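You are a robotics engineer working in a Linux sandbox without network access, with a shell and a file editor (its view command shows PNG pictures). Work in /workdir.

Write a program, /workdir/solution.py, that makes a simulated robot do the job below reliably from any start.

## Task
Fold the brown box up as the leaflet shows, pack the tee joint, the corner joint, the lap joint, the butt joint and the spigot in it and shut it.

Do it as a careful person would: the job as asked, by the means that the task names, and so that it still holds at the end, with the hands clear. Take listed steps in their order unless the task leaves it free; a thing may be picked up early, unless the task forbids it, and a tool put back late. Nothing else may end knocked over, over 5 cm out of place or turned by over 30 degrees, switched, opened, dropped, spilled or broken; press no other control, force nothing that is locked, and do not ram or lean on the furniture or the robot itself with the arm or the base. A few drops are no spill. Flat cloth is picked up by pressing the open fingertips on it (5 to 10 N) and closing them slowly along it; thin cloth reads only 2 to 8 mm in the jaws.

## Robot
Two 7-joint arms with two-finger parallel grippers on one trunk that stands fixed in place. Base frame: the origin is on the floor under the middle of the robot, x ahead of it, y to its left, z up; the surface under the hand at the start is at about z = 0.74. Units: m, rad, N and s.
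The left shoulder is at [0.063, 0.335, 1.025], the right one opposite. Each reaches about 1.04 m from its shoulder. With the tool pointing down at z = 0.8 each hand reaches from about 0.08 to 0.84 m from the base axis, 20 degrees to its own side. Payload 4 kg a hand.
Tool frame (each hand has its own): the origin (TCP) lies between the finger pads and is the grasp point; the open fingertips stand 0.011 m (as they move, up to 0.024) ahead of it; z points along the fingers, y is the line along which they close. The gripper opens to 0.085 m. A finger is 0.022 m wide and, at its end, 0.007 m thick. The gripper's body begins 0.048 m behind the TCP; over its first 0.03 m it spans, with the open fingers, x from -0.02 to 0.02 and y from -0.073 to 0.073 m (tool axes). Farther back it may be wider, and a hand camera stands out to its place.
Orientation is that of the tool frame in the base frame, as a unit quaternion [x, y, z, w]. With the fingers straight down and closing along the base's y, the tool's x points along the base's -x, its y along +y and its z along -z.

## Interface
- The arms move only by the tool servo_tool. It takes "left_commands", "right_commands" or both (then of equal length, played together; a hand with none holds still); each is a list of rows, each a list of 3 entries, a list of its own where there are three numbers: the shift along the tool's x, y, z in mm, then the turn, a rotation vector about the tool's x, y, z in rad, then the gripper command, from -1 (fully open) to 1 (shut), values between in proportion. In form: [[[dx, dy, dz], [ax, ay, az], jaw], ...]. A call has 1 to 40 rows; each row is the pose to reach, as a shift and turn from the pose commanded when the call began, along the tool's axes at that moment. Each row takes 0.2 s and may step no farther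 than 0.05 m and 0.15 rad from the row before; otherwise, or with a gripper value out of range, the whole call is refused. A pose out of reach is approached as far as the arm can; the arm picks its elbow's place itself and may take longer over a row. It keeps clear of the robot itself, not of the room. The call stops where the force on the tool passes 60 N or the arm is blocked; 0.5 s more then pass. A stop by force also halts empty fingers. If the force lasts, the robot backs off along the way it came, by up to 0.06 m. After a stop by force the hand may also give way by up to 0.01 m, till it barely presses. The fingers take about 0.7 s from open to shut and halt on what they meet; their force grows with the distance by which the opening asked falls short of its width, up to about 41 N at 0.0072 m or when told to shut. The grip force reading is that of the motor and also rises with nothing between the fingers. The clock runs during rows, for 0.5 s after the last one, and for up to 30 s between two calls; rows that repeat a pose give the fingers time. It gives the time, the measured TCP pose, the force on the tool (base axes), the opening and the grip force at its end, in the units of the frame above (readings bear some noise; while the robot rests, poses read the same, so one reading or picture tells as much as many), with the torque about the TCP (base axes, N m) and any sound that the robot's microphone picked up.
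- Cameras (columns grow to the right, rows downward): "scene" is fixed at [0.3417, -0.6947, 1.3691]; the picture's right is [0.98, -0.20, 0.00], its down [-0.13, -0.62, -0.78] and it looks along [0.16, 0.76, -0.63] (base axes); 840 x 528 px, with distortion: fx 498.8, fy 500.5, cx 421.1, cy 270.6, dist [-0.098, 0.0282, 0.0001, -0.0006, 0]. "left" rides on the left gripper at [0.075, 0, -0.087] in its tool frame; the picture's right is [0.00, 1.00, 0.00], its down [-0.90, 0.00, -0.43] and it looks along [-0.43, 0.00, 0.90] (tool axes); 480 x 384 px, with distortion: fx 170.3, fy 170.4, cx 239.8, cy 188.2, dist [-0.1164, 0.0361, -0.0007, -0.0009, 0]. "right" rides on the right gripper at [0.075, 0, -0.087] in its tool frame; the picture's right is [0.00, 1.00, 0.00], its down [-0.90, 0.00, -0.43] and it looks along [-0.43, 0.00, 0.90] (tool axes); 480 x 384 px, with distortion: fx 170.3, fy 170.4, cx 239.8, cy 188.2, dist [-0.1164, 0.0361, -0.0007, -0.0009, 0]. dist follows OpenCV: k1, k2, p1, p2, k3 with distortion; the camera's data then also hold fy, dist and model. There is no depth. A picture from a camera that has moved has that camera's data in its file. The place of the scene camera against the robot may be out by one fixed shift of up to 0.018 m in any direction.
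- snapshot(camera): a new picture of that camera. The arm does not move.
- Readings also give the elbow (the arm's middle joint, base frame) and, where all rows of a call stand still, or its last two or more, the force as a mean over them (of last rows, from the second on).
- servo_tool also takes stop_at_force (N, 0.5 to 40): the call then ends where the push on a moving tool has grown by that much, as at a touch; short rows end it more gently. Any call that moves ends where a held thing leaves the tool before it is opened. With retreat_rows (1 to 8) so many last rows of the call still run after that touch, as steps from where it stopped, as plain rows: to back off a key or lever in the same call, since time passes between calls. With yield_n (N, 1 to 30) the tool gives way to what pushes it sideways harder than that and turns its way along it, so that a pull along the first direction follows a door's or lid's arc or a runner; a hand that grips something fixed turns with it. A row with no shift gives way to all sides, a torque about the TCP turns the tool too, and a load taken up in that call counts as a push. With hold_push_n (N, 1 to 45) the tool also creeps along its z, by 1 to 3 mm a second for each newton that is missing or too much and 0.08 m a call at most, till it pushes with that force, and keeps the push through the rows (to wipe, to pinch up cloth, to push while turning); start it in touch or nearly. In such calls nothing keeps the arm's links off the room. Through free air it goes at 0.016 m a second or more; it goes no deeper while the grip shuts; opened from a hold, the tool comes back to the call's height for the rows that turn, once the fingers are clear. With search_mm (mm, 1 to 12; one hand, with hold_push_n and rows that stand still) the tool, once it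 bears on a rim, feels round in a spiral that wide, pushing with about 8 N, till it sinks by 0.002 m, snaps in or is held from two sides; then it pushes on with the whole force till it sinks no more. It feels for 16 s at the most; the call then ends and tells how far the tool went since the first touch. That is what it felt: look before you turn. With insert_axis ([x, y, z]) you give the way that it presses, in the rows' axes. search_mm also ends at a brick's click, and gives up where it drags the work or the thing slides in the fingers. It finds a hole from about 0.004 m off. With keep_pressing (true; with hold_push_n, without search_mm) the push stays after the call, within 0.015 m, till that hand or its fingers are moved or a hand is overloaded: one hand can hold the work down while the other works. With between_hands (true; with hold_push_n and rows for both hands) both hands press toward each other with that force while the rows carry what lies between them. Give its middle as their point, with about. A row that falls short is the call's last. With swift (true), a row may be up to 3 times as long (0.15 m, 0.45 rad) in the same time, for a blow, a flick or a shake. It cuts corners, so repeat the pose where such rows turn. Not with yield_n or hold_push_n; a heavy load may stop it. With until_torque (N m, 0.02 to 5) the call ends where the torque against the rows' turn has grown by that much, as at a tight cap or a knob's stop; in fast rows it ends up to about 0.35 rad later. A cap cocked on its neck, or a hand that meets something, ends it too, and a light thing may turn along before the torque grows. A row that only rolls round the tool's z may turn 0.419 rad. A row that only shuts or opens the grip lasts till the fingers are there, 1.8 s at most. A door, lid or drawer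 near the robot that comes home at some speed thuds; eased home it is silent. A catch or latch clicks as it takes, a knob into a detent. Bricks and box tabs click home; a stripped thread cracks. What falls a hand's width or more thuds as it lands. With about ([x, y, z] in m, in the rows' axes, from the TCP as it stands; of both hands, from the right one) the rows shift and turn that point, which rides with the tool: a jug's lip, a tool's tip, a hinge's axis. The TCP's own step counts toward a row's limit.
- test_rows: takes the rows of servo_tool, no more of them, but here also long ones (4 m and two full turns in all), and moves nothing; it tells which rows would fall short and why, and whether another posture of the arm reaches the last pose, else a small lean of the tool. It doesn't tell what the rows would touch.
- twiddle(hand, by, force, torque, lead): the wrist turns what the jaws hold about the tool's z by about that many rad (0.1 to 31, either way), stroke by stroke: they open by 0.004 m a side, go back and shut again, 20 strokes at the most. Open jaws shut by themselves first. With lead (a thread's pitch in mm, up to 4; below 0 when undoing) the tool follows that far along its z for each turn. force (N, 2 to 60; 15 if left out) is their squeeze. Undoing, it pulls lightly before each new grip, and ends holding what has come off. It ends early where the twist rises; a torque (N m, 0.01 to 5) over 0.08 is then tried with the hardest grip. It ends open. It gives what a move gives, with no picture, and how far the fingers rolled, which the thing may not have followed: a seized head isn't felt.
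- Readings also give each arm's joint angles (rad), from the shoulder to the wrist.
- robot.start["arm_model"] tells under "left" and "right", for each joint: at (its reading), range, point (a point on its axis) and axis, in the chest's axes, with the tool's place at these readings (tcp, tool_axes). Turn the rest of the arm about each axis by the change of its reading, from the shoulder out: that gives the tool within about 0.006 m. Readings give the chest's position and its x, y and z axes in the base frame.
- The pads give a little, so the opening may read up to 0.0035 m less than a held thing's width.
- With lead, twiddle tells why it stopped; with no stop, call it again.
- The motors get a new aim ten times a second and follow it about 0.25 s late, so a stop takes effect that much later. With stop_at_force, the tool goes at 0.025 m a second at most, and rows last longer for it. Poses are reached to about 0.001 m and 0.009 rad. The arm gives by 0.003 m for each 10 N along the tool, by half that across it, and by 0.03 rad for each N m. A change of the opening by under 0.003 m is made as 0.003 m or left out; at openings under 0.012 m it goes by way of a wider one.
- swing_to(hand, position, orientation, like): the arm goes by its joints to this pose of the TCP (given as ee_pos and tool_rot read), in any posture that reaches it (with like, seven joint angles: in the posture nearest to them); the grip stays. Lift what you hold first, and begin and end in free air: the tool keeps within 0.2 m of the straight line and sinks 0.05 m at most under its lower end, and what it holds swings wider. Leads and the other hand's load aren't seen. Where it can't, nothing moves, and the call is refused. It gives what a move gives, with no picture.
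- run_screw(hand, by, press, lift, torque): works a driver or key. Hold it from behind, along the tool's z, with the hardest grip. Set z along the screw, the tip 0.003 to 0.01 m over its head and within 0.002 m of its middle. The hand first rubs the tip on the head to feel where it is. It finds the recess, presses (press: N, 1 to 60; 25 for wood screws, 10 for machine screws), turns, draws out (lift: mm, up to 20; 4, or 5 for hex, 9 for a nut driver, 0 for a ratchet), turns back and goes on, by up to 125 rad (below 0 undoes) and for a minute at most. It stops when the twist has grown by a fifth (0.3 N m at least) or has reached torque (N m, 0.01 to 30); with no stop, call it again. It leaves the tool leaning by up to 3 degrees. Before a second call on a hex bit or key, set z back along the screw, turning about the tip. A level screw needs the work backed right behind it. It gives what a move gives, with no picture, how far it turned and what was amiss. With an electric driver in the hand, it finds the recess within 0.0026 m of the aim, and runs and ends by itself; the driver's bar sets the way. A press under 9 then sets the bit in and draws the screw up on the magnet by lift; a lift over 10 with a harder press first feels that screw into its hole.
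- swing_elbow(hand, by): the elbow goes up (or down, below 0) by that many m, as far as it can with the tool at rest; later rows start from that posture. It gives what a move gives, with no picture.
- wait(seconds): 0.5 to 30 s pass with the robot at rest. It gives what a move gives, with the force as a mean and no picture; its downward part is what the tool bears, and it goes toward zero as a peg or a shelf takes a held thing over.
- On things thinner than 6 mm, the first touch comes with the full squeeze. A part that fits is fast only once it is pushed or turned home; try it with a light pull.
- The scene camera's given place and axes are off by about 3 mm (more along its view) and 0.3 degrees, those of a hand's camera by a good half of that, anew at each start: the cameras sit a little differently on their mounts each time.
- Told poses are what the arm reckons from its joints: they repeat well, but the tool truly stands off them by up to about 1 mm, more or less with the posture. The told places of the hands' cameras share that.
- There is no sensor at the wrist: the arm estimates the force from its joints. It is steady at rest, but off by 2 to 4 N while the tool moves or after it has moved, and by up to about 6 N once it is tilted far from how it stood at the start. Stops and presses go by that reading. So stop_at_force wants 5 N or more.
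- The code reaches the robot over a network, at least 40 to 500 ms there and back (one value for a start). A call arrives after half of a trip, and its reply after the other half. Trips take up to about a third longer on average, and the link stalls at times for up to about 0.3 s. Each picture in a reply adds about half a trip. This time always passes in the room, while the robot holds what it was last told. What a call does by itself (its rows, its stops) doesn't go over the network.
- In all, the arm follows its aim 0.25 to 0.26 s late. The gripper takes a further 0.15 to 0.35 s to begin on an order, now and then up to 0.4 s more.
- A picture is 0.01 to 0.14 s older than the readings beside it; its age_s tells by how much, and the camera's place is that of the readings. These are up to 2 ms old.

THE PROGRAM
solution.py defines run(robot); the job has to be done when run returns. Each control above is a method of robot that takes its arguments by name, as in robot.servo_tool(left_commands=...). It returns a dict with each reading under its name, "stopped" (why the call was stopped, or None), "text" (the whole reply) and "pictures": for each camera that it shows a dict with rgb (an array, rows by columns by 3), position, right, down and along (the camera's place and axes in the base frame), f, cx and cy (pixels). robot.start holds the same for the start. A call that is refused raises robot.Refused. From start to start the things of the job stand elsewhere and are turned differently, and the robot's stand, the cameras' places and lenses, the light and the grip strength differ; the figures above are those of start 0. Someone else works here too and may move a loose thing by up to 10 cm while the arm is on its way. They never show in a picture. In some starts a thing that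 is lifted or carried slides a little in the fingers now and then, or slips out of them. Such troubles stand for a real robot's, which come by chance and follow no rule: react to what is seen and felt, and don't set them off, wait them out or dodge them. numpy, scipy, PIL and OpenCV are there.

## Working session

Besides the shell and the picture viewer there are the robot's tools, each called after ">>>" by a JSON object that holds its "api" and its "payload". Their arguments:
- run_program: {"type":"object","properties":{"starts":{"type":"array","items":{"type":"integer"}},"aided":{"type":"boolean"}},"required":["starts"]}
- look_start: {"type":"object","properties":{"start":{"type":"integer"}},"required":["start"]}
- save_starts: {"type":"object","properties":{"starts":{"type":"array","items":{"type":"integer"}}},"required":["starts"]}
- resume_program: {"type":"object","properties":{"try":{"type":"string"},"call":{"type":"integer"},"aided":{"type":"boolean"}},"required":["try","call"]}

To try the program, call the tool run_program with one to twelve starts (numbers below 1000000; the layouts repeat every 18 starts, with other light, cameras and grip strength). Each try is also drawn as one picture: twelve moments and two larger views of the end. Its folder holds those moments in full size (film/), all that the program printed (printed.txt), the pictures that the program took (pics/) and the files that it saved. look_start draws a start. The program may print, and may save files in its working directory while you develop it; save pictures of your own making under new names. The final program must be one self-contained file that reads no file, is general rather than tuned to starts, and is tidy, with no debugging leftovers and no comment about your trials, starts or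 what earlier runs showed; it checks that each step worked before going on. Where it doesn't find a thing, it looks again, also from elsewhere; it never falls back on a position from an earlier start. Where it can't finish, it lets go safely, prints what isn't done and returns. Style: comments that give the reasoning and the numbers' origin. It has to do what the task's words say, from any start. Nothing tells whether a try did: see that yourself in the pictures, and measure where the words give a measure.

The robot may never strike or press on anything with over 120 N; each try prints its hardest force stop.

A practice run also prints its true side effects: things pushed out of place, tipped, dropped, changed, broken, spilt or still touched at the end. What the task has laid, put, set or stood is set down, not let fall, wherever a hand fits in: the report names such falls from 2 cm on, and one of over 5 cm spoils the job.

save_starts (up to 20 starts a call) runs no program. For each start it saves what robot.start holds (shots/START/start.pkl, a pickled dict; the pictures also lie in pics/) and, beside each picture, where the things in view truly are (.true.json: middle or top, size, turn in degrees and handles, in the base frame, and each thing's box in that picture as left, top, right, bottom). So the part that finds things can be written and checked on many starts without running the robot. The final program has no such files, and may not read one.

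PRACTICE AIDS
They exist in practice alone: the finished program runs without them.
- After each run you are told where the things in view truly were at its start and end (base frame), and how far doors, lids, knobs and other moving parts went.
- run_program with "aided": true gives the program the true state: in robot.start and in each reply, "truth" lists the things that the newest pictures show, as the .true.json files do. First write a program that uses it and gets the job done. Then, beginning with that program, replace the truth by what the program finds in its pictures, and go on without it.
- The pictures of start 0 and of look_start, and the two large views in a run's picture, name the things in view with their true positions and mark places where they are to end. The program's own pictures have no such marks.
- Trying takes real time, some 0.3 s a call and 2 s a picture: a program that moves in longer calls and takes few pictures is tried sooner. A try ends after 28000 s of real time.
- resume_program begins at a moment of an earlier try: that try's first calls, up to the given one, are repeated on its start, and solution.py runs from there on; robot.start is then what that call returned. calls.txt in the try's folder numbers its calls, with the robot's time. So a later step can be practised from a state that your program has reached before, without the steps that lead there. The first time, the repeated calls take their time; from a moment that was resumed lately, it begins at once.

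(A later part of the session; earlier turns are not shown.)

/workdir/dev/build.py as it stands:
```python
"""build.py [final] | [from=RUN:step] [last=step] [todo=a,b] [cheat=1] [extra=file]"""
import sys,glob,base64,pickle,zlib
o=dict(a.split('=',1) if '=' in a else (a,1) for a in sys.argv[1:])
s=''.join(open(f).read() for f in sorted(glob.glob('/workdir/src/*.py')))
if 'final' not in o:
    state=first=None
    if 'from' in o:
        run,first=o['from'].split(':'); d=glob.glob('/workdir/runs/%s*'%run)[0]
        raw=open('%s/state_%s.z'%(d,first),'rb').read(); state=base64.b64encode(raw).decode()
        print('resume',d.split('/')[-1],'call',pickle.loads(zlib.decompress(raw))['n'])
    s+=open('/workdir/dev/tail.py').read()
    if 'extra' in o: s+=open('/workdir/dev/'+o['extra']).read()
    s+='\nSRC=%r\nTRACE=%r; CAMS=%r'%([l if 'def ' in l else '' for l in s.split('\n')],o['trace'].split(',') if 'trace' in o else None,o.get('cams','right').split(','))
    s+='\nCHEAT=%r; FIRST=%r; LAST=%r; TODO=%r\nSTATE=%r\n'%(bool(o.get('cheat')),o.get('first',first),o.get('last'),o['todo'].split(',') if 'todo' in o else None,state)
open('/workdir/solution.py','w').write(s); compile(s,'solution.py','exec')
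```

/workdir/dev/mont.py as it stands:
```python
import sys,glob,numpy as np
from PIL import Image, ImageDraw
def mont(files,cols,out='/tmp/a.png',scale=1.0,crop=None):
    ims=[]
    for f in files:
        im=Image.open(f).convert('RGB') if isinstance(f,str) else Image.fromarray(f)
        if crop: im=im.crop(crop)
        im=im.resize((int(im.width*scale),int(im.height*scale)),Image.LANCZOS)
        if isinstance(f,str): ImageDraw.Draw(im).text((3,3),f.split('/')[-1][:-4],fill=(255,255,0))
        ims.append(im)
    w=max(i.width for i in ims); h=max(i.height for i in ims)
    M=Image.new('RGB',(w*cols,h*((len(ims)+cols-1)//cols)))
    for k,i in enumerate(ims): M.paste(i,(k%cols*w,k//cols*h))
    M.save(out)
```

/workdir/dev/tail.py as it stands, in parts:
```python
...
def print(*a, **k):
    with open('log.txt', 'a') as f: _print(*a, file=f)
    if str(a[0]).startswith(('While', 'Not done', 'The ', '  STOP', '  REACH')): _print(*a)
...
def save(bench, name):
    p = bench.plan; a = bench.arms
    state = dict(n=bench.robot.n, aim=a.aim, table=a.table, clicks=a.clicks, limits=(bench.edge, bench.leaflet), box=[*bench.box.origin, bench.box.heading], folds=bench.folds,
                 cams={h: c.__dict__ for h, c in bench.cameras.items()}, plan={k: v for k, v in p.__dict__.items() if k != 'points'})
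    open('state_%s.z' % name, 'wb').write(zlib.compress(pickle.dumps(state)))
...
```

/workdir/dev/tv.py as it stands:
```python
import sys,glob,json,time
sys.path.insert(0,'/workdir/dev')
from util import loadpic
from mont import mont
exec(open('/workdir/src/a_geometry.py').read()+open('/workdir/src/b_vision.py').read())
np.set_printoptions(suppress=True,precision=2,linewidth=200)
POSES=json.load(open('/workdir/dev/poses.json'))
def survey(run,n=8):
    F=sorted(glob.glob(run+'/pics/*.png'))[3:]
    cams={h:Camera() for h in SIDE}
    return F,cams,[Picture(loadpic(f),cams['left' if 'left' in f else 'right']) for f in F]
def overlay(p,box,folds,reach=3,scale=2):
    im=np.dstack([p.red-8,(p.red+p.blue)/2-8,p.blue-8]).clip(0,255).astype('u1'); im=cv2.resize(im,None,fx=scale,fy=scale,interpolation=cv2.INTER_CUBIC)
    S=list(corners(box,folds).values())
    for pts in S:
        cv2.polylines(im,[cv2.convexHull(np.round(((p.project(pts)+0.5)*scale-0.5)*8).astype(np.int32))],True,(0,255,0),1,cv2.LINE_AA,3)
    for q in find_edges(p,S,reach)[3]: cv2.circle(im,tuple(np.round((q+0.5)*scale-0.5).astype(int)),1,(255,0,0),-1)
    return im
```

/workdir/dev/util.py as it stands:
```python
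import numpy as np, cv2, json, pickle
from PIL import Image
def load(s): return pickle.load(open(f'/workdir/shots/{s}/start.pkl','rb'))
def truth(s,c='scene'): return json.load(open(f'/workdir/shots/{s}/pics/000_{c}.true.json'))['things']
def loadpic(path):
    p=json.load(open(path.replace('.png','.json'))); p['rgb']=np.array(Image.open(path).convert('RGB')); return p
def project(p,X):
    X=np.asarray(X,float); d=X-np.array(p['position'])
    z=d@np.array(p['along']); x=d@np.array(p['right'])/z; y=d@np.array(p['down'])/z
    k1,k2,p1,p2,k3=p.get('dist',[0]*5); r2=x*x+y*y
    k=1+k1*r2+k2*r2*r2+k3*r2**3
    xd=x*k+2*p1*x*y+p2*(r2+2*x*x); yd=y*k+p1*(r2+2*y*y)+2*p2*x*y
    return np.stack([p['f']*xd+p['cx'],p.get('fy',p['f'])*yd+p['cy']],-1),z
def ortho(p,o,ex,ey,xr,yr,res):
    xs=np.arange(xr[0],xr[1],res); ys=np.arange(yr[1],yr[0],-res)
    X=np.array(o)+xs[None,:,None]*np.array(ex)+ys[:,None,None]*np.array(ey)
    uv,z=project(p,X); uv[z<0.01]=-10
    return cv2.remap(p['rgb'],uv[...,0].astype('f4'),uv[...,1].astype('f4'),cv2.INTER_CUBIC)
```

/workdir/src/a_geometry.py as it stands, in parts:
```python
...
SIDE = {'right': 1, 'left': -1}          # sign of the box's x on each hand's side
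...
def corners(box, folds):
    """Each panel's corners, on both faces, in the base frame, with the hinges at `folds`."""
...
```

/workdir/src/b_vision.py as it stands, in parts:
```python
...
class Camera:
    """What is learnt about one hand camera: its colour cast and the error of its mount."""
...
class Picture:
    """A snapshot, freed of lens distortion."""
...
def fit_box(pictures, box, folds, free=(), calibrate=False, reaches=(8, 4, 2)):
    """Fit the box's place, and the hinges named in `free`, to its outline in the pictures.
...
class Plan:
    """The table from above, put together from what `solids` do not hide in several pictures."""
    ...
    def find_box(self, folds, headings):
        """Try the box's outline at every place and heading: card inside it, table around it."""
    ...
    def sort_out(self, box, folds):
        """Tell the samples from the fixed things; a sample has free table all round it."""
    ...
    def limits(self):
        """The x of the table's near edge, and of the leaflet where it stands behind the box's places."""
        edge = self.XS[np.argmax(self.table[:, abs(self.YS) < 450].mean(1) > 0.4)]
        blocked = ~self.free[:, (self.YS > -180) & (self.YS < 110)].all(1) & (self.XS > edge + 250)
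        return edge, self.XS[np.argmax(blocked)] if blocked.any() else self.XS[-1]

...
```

View /tmp/a.png

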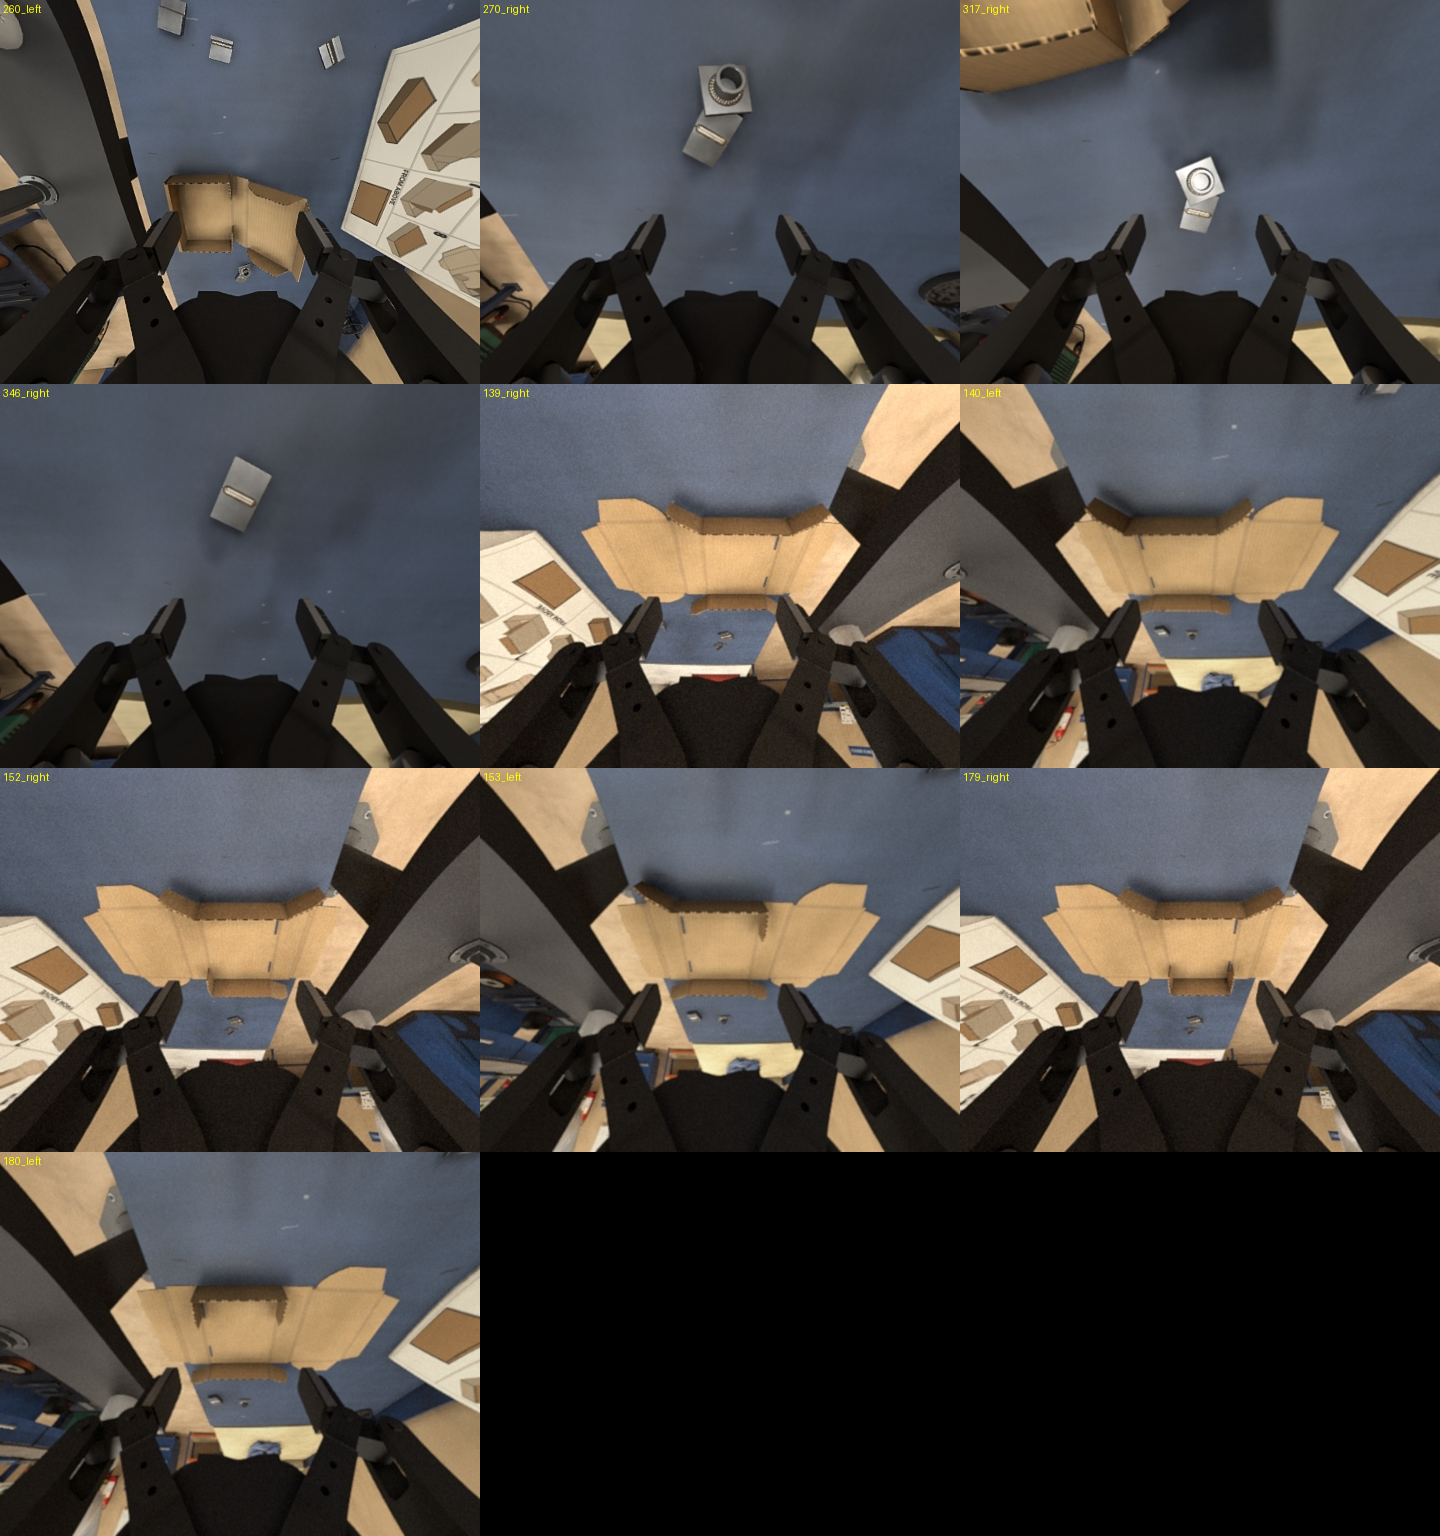

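```bash
cd /workdir; cp solution.py /tmp/final_090.py; python3 dev/build.py last=fold_all_ears
```

```text
(no output)
```

>>> {"api": "run_program", "payload": {"starts": [307,308], "aided": true}}

```text
start 307: the program ran to its end; ended at 303 s after 141 calls; force stops 0; side effects: none; picture: runs/091_start307/film.png
truly, at the start (base frame, m): brown box middle [0.611, 0.029, 0.741], turned 55.0 degrees; tee joint middle [0.508, 0.435, 0.75], turned 61.0 degrees; brown box inside top [0.61, 0.03, 0.743], turned 55.0 degrees; corner joint middle [0.698, 0.216, 0.75], turned 87.0 degrees; lap joint middle [0.495, 0.316, 0.748], turned 30.0 degrees; butt joint middle [0.415, -0.203, 0.747], turned 18.0 degrees; spigot middle [0.483, -0.177, 0.75], turned -3.0 degrees; brown box right lid wing middle [0.521, 0.231, 0.741], turned to 0.0 degrees (shut 90.0, open 0.0); brown box right back ear middle [0.604, 0.186, 0.741], turned to 0.0 degrees (shut 90.0, open 0.0); brown box lid middle [0.458, 0.135, 0.741], turned to 0.0 degrees (shut 90.0, open 0.0); brown box right side middle [0.683, 0.132, 0.741], turned to 0.0 degrees (shut 90.0, open 0.0); brown box back wall middle [0.532, 0.083, 0.741], turned to -0.0 degrees (shut 90.0, open 0.0); brown box lid flap middle [0.387, 0.184, 0.741], turned to 0.0 degrees (shut 90.0, open 0.0); brown box left back ear middle [0.462, -0.02, 0.741], turned to 0.0 degrees (shut 90.0, open 0.0); brown box left side middle [0.54, -0.074, 0.741], turned to 0.0 degrees (shut 90.0, open 0.0); brown box right front ear middle [0.763, 0.077, 0.741], turned to -0.0 degrees (shut 90.0, open 0.0)
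truly, at the end (base frame, m): brown box middle [0.468, -0.002, 0.741], turned -90.0 degrees; tee joint middle [0.508, 0.435, 0.75], turned 61.0 degrees; brown box inside top [0.47, -0.002, 0.743], turned -90.0 degrees; corner joint middle [0.696, 0.262, 0.75], turned 87.0 degrees; lap joint middle [0.487, 0.339, 0.748], turned 30.0 degrees; butt joint middle [0.387, -0.293, 0.747], turned 20.0 degrees; spigot middle [0.483, -0.32, 0.75], turned -3.0 degrees; brown box right side middle [0.468, -0.103, 0.766], turned to 91.9 degrees (shut 90.0, open 0.0); brown box left side middle [0.469, 0.099, 0.766], turned to 91.9 degrees (shut 90.0, open 0.0); brown box left back ear middle [0.537, 0.072, 0.765], turned to 88.3 degrees (shut 90.0, open 0.0); brown box right back ear middle [0.537, -0.076, 0.765], turned to 88.8 degrees (shut 90.0, open 0.0); brown box right front ear middle [0.4, -0.073, 0.765], turned to 89.1 degrees (shut 90.0, open 0.0); brown box left front ear middle [0.4, 0.07, 0.765], turned to 88.6 degrees (shut 90.0, open 0.0); brown box back wall middle [0.564, -0.002, 0.741], turned to -0.0 degrees (shut 90.0, open 0.0); brown box left lid wing middle [0.658, 0.113, 0.742], turned to 0.1 degrees (shut 90.0, open 0.0); brown box right lid wing middle [0.658, -0.117, 0.742], turned to 0.1 degrees (shut 90.0, open 0.0)
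truly, parts that move: brown box right lid wing turns from 90 (shut) to 0 (open) degrees: 0 at the start, 0 to 0.1 on the way, 0.1 at the end; brown box right back ear turns from 90 (shut) to 0 (open) degrees: 0 at the start, -57.9 to 172 on the way, 88.8 at the end; brown box lid turns from 90 (shut) to 0 (open) degrees: 0 at the start, 0 to 0.2 on the way, 0 at the end; brown box right side turns from 90 (shut) to 0 (open) degrees: 0 at the start, -0.1 to 154.4 on the way, 91.9 at the end; brown box back wall turns from 90 (shut) to 0 (open) degrees: -0 at the start, -0.2 to 0.2 on the way, -0 at the end; brown box lid flap turns from 90 (shut) to 0 (open) degrees: 0 at the start, 0 to 0 on the way, -0 at the end; brown box left back ear turns from 90 (shut) to 0 (open) degrees: 0 at the start, -64.5 to 171.4 on the way, 88.3 at the end; brown box left side turns from 90 (shut) to 0 (open) degrees: 0 at the start, -0.1 to 156.4 on the way, 91.9 at the end

start 308: the program ran to its end; ended at 230 s after 103 calls; force stops 0; side effects: none; picture: runs/091_start308/film.png
truly, at the start (base frame, m): brown box middle [0.386, 0.041, 0.741], turned -94.0 degrees; tee joint middle [0.656, 0.288, 0.75], turned -60.0 degrees; brown box inside top [0.387, 0.041, 0.743], turned -94.0 degrees; corner joint middle [0.447, 0.286, 0.75], turned -15.0 degrees; lap joint middle [0.371, 0.241, 0.748], turned 162.0 degrees; butt joint middle [0.419, -0.331, 0.747], turned -32.0 degrees; spigot middle [0.338, -0.24, 0.75], turned 102.0 degrees; brown box right back ear middle [0.471, -0.091, 0.741], turned to 0.0 degrees (shut 90.0, open 0.0); brown box right side middle [0.376, -0.084, 0.741], turned to 0.0 degrees (shut 90.0, open 0.0); brown box right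 lid wing middle [0.566, -0.088, 0.741], turned to 0.0 degrees (shut 90.0, open 0.0); brown box back wall middle [0.481, 0.034, 0.741], turned to -0.0 degrees (shut 90.0, open 0.0); brown box right front ear middle [0.279, -0.076, 0.741], turned to -0.0 degrees (shut 90.0, open 0.0); brown box lid middle [0.572, 0.027, 0.741], turned to -0.0 degrees (shut 90.0, open 0.0); brown box left side middle [0.395, 0.167, 0.741], turned to 0.0 degrees (shut 90.0, open 0.0); brown box left back ear middle [0.49, 0.159, 0.741], turned to 0.0 degrees (shut 90.0, open 0.0); brown box front wall middle [0.29, 0.049, 0.741], turned to -0.0 degrees (shut 90.0, open 0.0)
truly, at the end (base frame, m): brown box middle [0.45, 0.001, 0.742], turned -90.0 degrees; tee joint middle [0.656, 0.288, 0.75], turned -60.0 degrees; brown box inside top [0.451, 0.001, 0.743], turned -90.0 degrees; corner joint middle [0.447, 0.286, 0.75], turned -15.0 degrees; lap joint middle [0.367, 0.338, 0.748], turned 163.0 degrees; butt joint middle [0.419, -0.331, 0.747], turned -32.0 degrees; spigot middle [0.499, -0.277, 0.75], turned 102.0 degrees; brown box right side middle [0.45, -0.1, 0.766], turned to 91.9 degrees (shut 90.0, open 0.0); brown box left side middle [0.45, 0.102, 0.766], turned to 91.9 degrees (shut 90.0, open 0.0); brown box right back ear middle [0.519, -0.073, 0.765], turned to 88.5 degrees (shut 90.0, open 0.0); brown box left back ear middle [0.518, 0.075, 0.765], turned to 89.2 degrees (shut 90.0, open 0.0); brown box left front ear middle [0.381, 0.072, 0.765], turned to 89.3 degrees (shut 90.0, open 0.0); brown box right front ear middle [0.381, -0.07, 0.765], turned to 88.7 degrees (shut 90.0, open 0.0); brown box back wall middle [0.546, 0.001, 0.742], turned to -0.0 degrees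 (shut 90.0, open 0.0); brown box right lid wing middle [0.639, -0.114, 0.742], turned to 0.0 degrees (shut 90.0, open 0.0); brown box left lid wing middle [0.639, 0.116, 0.742], turned to 0.0 degrees (shut 90.0, open 0.0)
truly, parts that move: brown box right back ear turns from 90 (shut) to 0 (open) degrees: 0 at the start, -67.1 to 172 on the way, 88.5 at the end; brown box right side turns from 90 (shut) to 0 (open) degrees: 0 at the start, 0 to 157.3 on the way, 91.9 at the end; brown box right lid wing turns from 90 (shut) to 0 (open) degrees: 0 at the start, 0 to 0 on the way, 0 at the end; brown box back wall turns from 90 (shut) to 0 (open) degrees: -0 at the start, -0.1 to 0.2 on the way, -0 at the end; brown box right front ear turns from 90 (shut) to 0 (open) degrees: -0 at the start, -67.2 to 171.3 on the way, 88.7 at the end; brown box lid turns from 90 (shut) to 0 (open) degrees: -0 at the start, -0 to -0 on the way, -0 at the end; brown box left side turns from 90 (shut) to 0 (open) degrees: 0 at the start, 0 to 156.9 on the way, 91.9 at the end; brown box left back ear turns from 90 (shut) to 0 (open) degrees: 0 at the start, -66.1 to 172 on the way, 89.2 at the end
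```

```bash
cd /workdir; cut -c1-200 runs/091_start307/log.txt; cut -c1-200 runs/091_start308/log.txt
```

```text
== place_blank 0 real 0
survey 17 [610.3  28.7 739.9] 145.3 limits 335.0 832.5 [ 416. -203.] [ 484. -174.] [496. 320.] [508. 434.] [699. 217.]
  moved 22-31 butt j [ 415. -203.] [ 387. -293.  747.] 
  moved 33-42 spigot [ 483. -177.] [ 483. -320.  750.] 
  moved 44-53 lap jo [495. 316.] [487. 339. 748.] 
  moved 55-64 corner [698. 216.] [696. 262. 750.] 
look 65 t=114 [610.9  28.5] 145.6  n 370 0 | err [-0.1 -0.5] 0.6  
look 73 t=135 [544.8 -52.2] 119.8  n 358 0 | err [-0.2 -0.2] -0.2  
look 81 t=159 [478.7 -48.3] 52.0  n 346 0 | err [-0.3 -0.3] 0.0  
look 89 t=181 [468.3  -1.5] 0.1  n 293 0 | err [ 0.3 -1.5] 0.1  
== fold_sides 89 real 178
look 100 t=216 [468.7  -1.9] 0.2 right side=95 n 281 2 | err [ 0.7 -1.9] 0.2  rs=92 rbe=-31 rfe=-31
look 111 t=250 [468.8  -1.3] 0.1 left side=96 n 269 5 | err [ 0.8 -0.3] 0.1  rs=92 rbe=-31 rfe=-31 ls=93 lbe=-35 lfe=-35
== fold_all_ears 111 real 247
look 123 t=273 [468.8  -1.8] 0.1 left front ear=82 left back ear=85 n 291 3 | err [ 0.8 -0.8] 0.1  rs=92 rbe=-31 rfe=-31 ls=87 lbe=88 lfe=89
look 135 t=294 [468.8  -1.8] 0.2 right front ear=84 right back ear=89 n 290 0 | err [-0.2 -0.8] 0.2  rs=81 rbe=89 rfe=89 ls=87 lbe=88 lfe=89
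look 141 t=302 [468.8  -3.1] 0.1  n 332 0 | err [ 0.8 -1.1] 0.1  rs=92 rbe=89 rfe=89 ls=92 lbe=88 lfe=89
real 333
== place_blank 0 real 0
survey 17 [385.7  42.1 739.2] -4.4 limits 237.5 767.5 [ 339. -236.] [371. 246.] [ 418. -332.] [449. 291.] [654. 289.]
  moved 22-31 spigot [ 338. -240.] [ 499. -277.  750.] 
  moved 33-42 lap jo [371. 241.] [367. 338. 748.] 
look 43 t=87 [385.5  41.7] -4.4  n 271 0 | err [-0.5  0.7] -0.4  
look 51 t=107 [449.3   0.9] -0.0  n 335 0 | err [-0.7  0.9] -0.0  
== fold_sides 51 real 102
look 62 t=142 [449.7   0.2] 0.1 right side=95 n 338 2 | err [-0.3  0.2] 0.1  rs=94 rbe=-37 rfe=-37
look 73 t=177 [449.8   1. ] -0.1 left side=94 n 327 6 | err [-0.2  1. ] -0.1  rs=94 rbe=-37 rfe=-37 ls=93 lbe=-36 lfe=-36
== fold_all_ears 73 real 168
look 85 t=198 [449.6   0.8] -0.0 left front ear=83 left back ear=87 n 352 5 | err [-0.4  0.8] -0.0  rs=94 rbe=-37 rfe=-37 ls=85 lbe=89 lfe=89
look 97 t=220 [449.6   0.8] -0.0 right front ear=85 right back ear=84 n 372 0 | err [-0.4  0.8] -0.0  rs=88 rbe=88 rfe=89 ls=85 lbe=89 lfe=89
look 103 t=229 [449.6   1.9] -0.1  n 397 0 | err [-0.4  0.9] -0.1  rs=92 rbe=88 rfe=89 ls=92 lbe=89 lfe=89
real 223
```

```bash
cd /workdir/runs/; ls 090_start308/pics | grep png | tr '\n' ' ' | cut -c250-640; python3 -c "
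exec(open('/workdir/dev/mont.py').read())
import glob
f=[x for x in sorted(glob.glob('090_start308/pics/*_right.png')) if 100<int(x.split('/')[-1][:3])<262]
mont(f[-16:],4,scale=0.7)"
```

```text
eft.png 079_right.png 081_left.png 093_right.png 094_left.png 107_right.png 108_left.png 121_right.png 122_left.png 128_right.png 129_left.png 145_right.png 146_left.png 179_right.png 180_left.png 188_right.png 189_left.png 199_right.png 200_left.png 210_right.png 211_left.png 223_right.png 224_left.png 237_right.png 238_left.png 246_right.png 247_left.png 250_right.png 251_left.png 253_r
```

View /tmp/a.png

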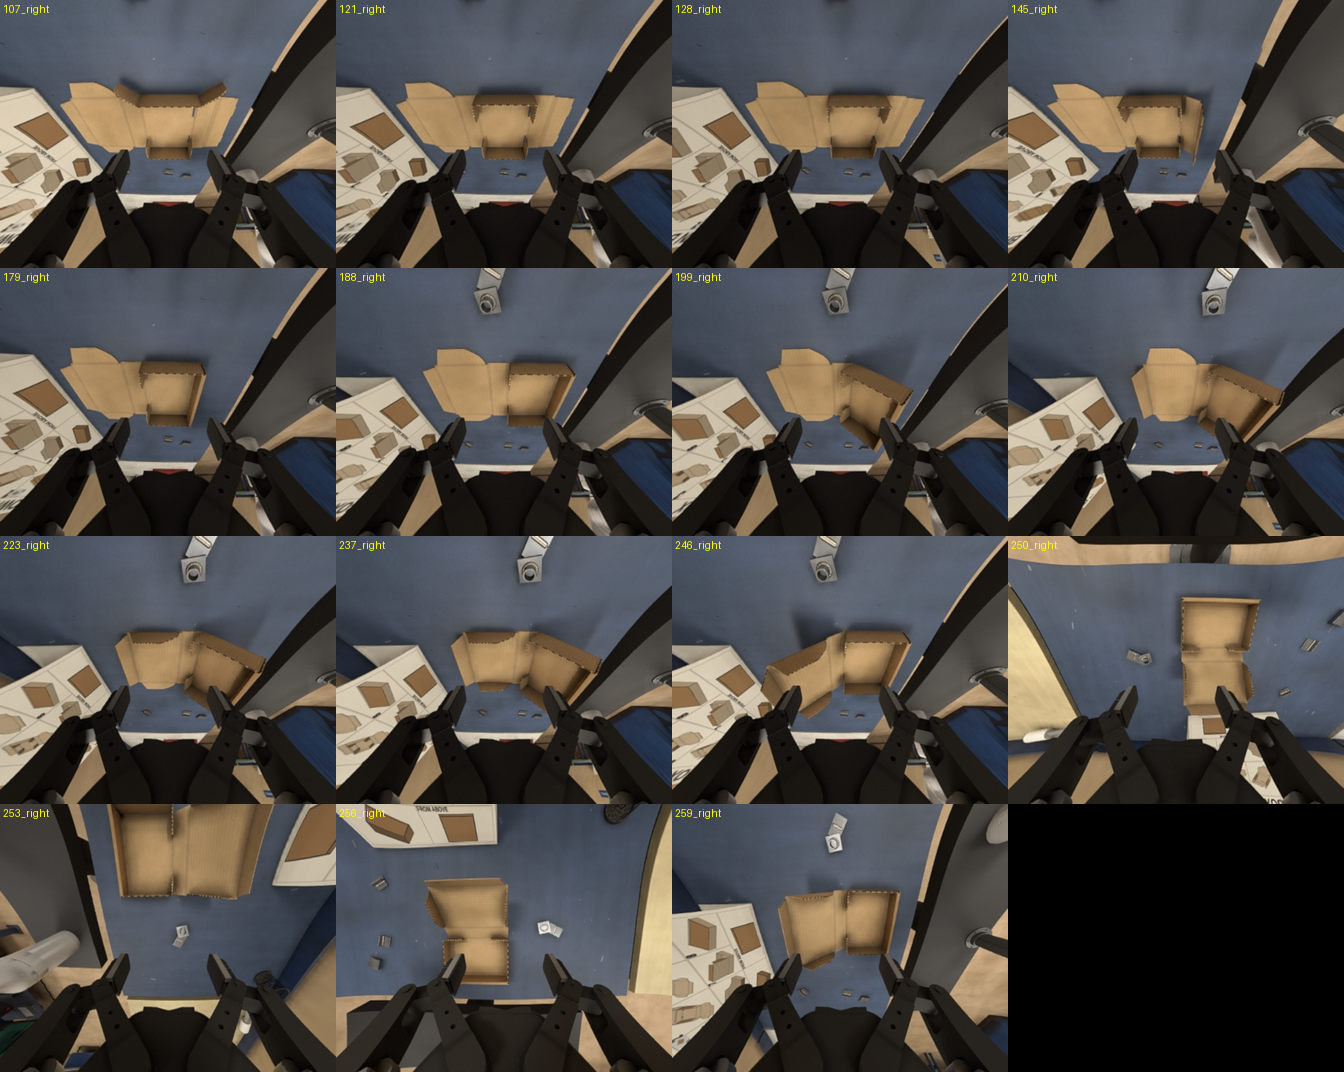

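```bash
cd /workdir/runs/; ls 090_start308/pics | grep png | tr '\n' ' ' | cut -c1-300; python3 -c "
exec(open('/workdir/dev/mont.py').read())
import glob
f=[x for x in sorted(glob.glob('090_start308/pics/*_right.png')) if 15<int(x.split('/')[-1][:3])<70]
mont(f[:6]+sorted(glob.glob('090_start308/film/*.png'))[:0],3,scale=0.8,out='/tmp/b.png')
mont(sorted(glob.glob('090_start308/film/*.png'))[1:9],4,scale=0.6,crop=(150,100,700,528))"
```

```text
000_left.png 000_right.png 000_scene.png 006_right.png 007_left.png 009_right.png 010_left.png 013_right.png 014_left.png 016_right.png 017_left.png 025_right.png 028_right.png 040_left.png 042_left.png 054_right.png 055_left.png 065_right.png 066_left.png 079_right.png 081_left.png 093_right.png 09
```

View /tmp/a.png

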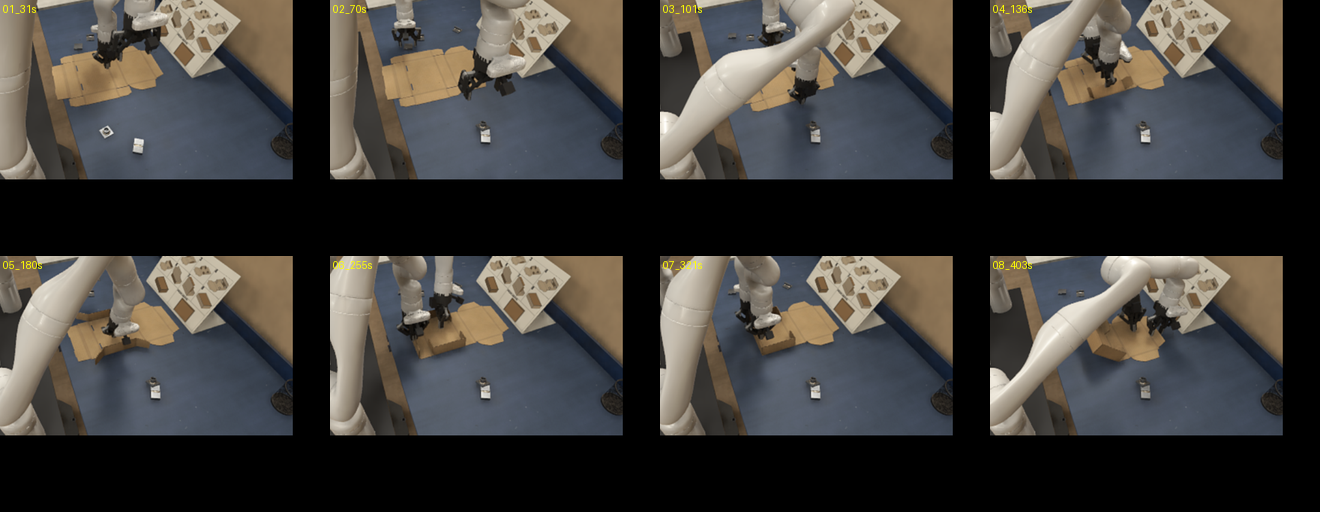

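```bash
cd /workdir; sed -n 18,45p runs/090_start308/calls.txt | tr '\n' ';'; echo; sed -n 18,45p runs/091_start308/calls.txt | tr '\n' ';'; echo; cat dev/t13.py | head -40; cat runs/090_start308/pics/006_right.json
```

```text
18 41.1 s servo_tool;19 42.3 s wait;20 42.4 s snapshot;21 46.2 s servo_tool;22 46.4 s snapshot;23 48.5 s servo_tool;24 50.1 s servo_tool;25 51.8 s servo_tool;26 53.9 s servo_tool;27 55.4 s servo_tool;28 57.8 s servo_tool;29 63.9 s servo_tool;30 65.1 s wait;31 65.2 s snapshot;32 66.8 s servo_tool;33 66.9 s snapshot;34 68.9 s servo_tool;35 70.5 s servo_tool;36 72.6 s servo_tool;37 74.5 s servo_tool;38 76.7 s servo_tool;39 79.2 s servo_tool;40 85.8 s servo_tool;41 87.0 s wait;42 87.2 s snapshot;43 87.4 s snapshot;44 94.4 s servo_tool;45 96.6 s servo_tool;
18 41.0 s servo_tool;19 42.1 s wait;20 42.3 s snapshot;21 46.1 s servo_tool;22 46.3 s snapshot;23 48.6 s servo_tool;24 50.2 s servo_tool;25 51.8 s servo_tool;26 53.9 s servo_tool;27 55.6 s servo_tool;28 57.7 s servo_tool;29 63.8 s servo_tool;30 64.9 s wait;31 65.1 s snapshot;32 66.9 s servo_tool;33 67.0 s snapshot;34 69.0 s servo_tool;35 70.5 s servo_tool;36 72.5 s servo_tool;37 74.4 s servo_tool;38 76.5 s servo_tool;39 78.9 s servo_tool;40 85.4 s servo_tool;41 86.6 s wait;42 86.7 s snapshot;43 87.0 s snapshot;44 93.2 s servo_tool;45 95.5 s servo_tool;
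"""replay looks with the joint search"""
exec(open('/workdir/dev/tv.py').read())
for pat in sys.argv[1:]:
  for d in sorted(glob.glob('/workdir/runs/%s*'%pat)):
    d+='/'
    LL=json.load(open(d+'looks.json'))
    cams={h:Camera() for h in SIDE}
    for h,(t,c,m) in LL[0]['cams'].items(): cams[h].table,cams[h].card,cams[h].mount=t,c,np.array(m)
    F=[]
    for f in sorted(glob.glob(d+'pics/*.png')):
        if f.split('/')[-1].startswith('000') or 'scene' in f: continue
        j=json.load(open(f[:-4]+'.json'))
        if 0.985<j['position'][2]<1.04: F.append(f)
    F=[f for f,g in zip(F,F[1:]) if 'right' in f and 'left' in g and int(g.split('/')[-1][:3])==int(f.split('/')[-1][:3])+1 for f in (f,g)]
    F=F[-2*len(LL):]
    if len(F)!=2*len(LL): print(d,len(F),len(LL)); continue
    for k,L in enumerate(LL):
        H=L['hinges']
        if H in (['lid'],['back']): H=['back','lid']
        if not H: continue
        P=[Picture(loadpic(f),cams['left' if 'left' in f else 'right']) for f in F[2*k:2*k+2]]
        box=Frame(*L['box']); t=time.process_time(); f0=hinge_angles(P,box,L['folds'],H); t=time.process_time()-t
        b,f,agree=fit_box(P,box,f0,H)
        tb=L['true_box']
        print(d[-13:],L['n'],H[0],'%.1fs'%t,[(f0[h],round(f[h]),L['true_folds'].get(h)) for h in H],agree,bare_share(P,b,f),tb and (b.origin[:2]-tb[:2]).round(1))
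{"position": [0.3547, -0.18, 1.1178], "right": [-0.0029, 1.0, 0.0019], "down": [0.9021, 0.0019, 0.4315], "along": [0.4314, 0.003, -0.9021], "f": 170.3, "cx": 239.8, "cy": 188.2, "fy": 170.4, "dist": [-0.1164, 0.0361, -0.0007, -0.0009, 0], "model": "radial", "age_s": 0.101}
```

```bash
cd /workdir; cat dev/tv.py; cat > dev/t14.py <<'EOF'
exec(open('/workdir/dev/tv.py').read())
d='/workdir/runs/%s/pics/'%sys.argv[1]
F=[f for f in sorted(glob.glob(d+'*.png')) if not f.split('/')[-1].startswith('000')][:8]
cams={h:Camera() for h in SIDE}
P=[Picture(loadpic(f),cams['left' if 'left' in f else 'right']) for f in F]
box=Plan(P,740).find_box({},range(-180,180,4)); box.origin[2]=739.5
box=fit_box(P,box,{},calibrate=True)[0]
plan=Plan(P,739.5,corners(box,{}).values()); plan.sort_out(box,{})
print(box.origin,box.heading,plan.limits(),np.round(plan.spots))
im=np.uint8(np.stack([plan.card,plan.free,plan.table],-1))*200
from PIL import Image
Image.fromarray(im[::-1,::-1]).resize((960,720)).save('/tmp/a.png')
EOF
python3 dev/t14.py 090_start308; python3 dev/t14.py 091_start308; for f in 025 028; do cat runs/090_start308/pics/${f}_right.json | cut -c1-50; done
```

```text
import sys,glob,json,time
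sys.path.insert(0,'/workdir/dev')
from util import loadpic
from mont import mont
exec(open('/workdir/src/a_geometry.py').read()+open('/workdir/src/b_vision.py').read())
np.set_printoptions(suppress=True,precision=2,linewidth=200)
POSES=json.load(open('/workdir/dev/poses.json'))
def survey(run,n=8):
    F=sorted(glob.glob(run+'/pics/*.png'))[3:]
    cams={h:Camera() for h in SIDE}
    return F,cams,[Picture(loadpic(f),cams['left' if 'left' in f else 'right']) for f in F]
def overlay(p,box,folds,reach=3,scale=2):
    im=np.dstack([p.red-8,(p.red+p.blue)/2-8,p.blue-8]).clip(0,255).astype('u1'); im=cv2.resize(im,None,fx=scale,fy=scale,interpolation=cv2.INTER_CUBIC)
    S=list(corners(box,folds).values())
    for pts in S:
        cv2.polylines(im,[cv2.convexHull(np.round(((p.project(pts)+0.5)*scale-0.5)*8).astype(np.int32))],True,(0,255,0),1,cv2.LINE_AA,3)
    for q in find_edges(p,S,reach)[3]: cv2.circle(im,tuple(np.round((q+0.5)*scale-0.5).astype(int)),1,(255,0,0),-1)
    return im
[385.65  42.09 739.5 ] -4.432179560617194 (np.float64(237.5), np.float64(767.5)) [[ 339. -236.]
 [ 371.  246.]
 [ 418. -333.]
 [ 449.  291.]
 [ 654.  289.]]
[385.67  42.07 739.5 ] -4.437799872040303 (np.float64(237.5), np.float64(767.5)) [[ 339. -236.]
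 [ 371.  246.]
 [ 418. -332.]
 [ 449.  291.]
 [ 654.  289.]]
{"position": [0.3385, -0.2357, 0.8965], "right": [
{"position": [0.4113, -0.2243, 0.9116], "right": [
```

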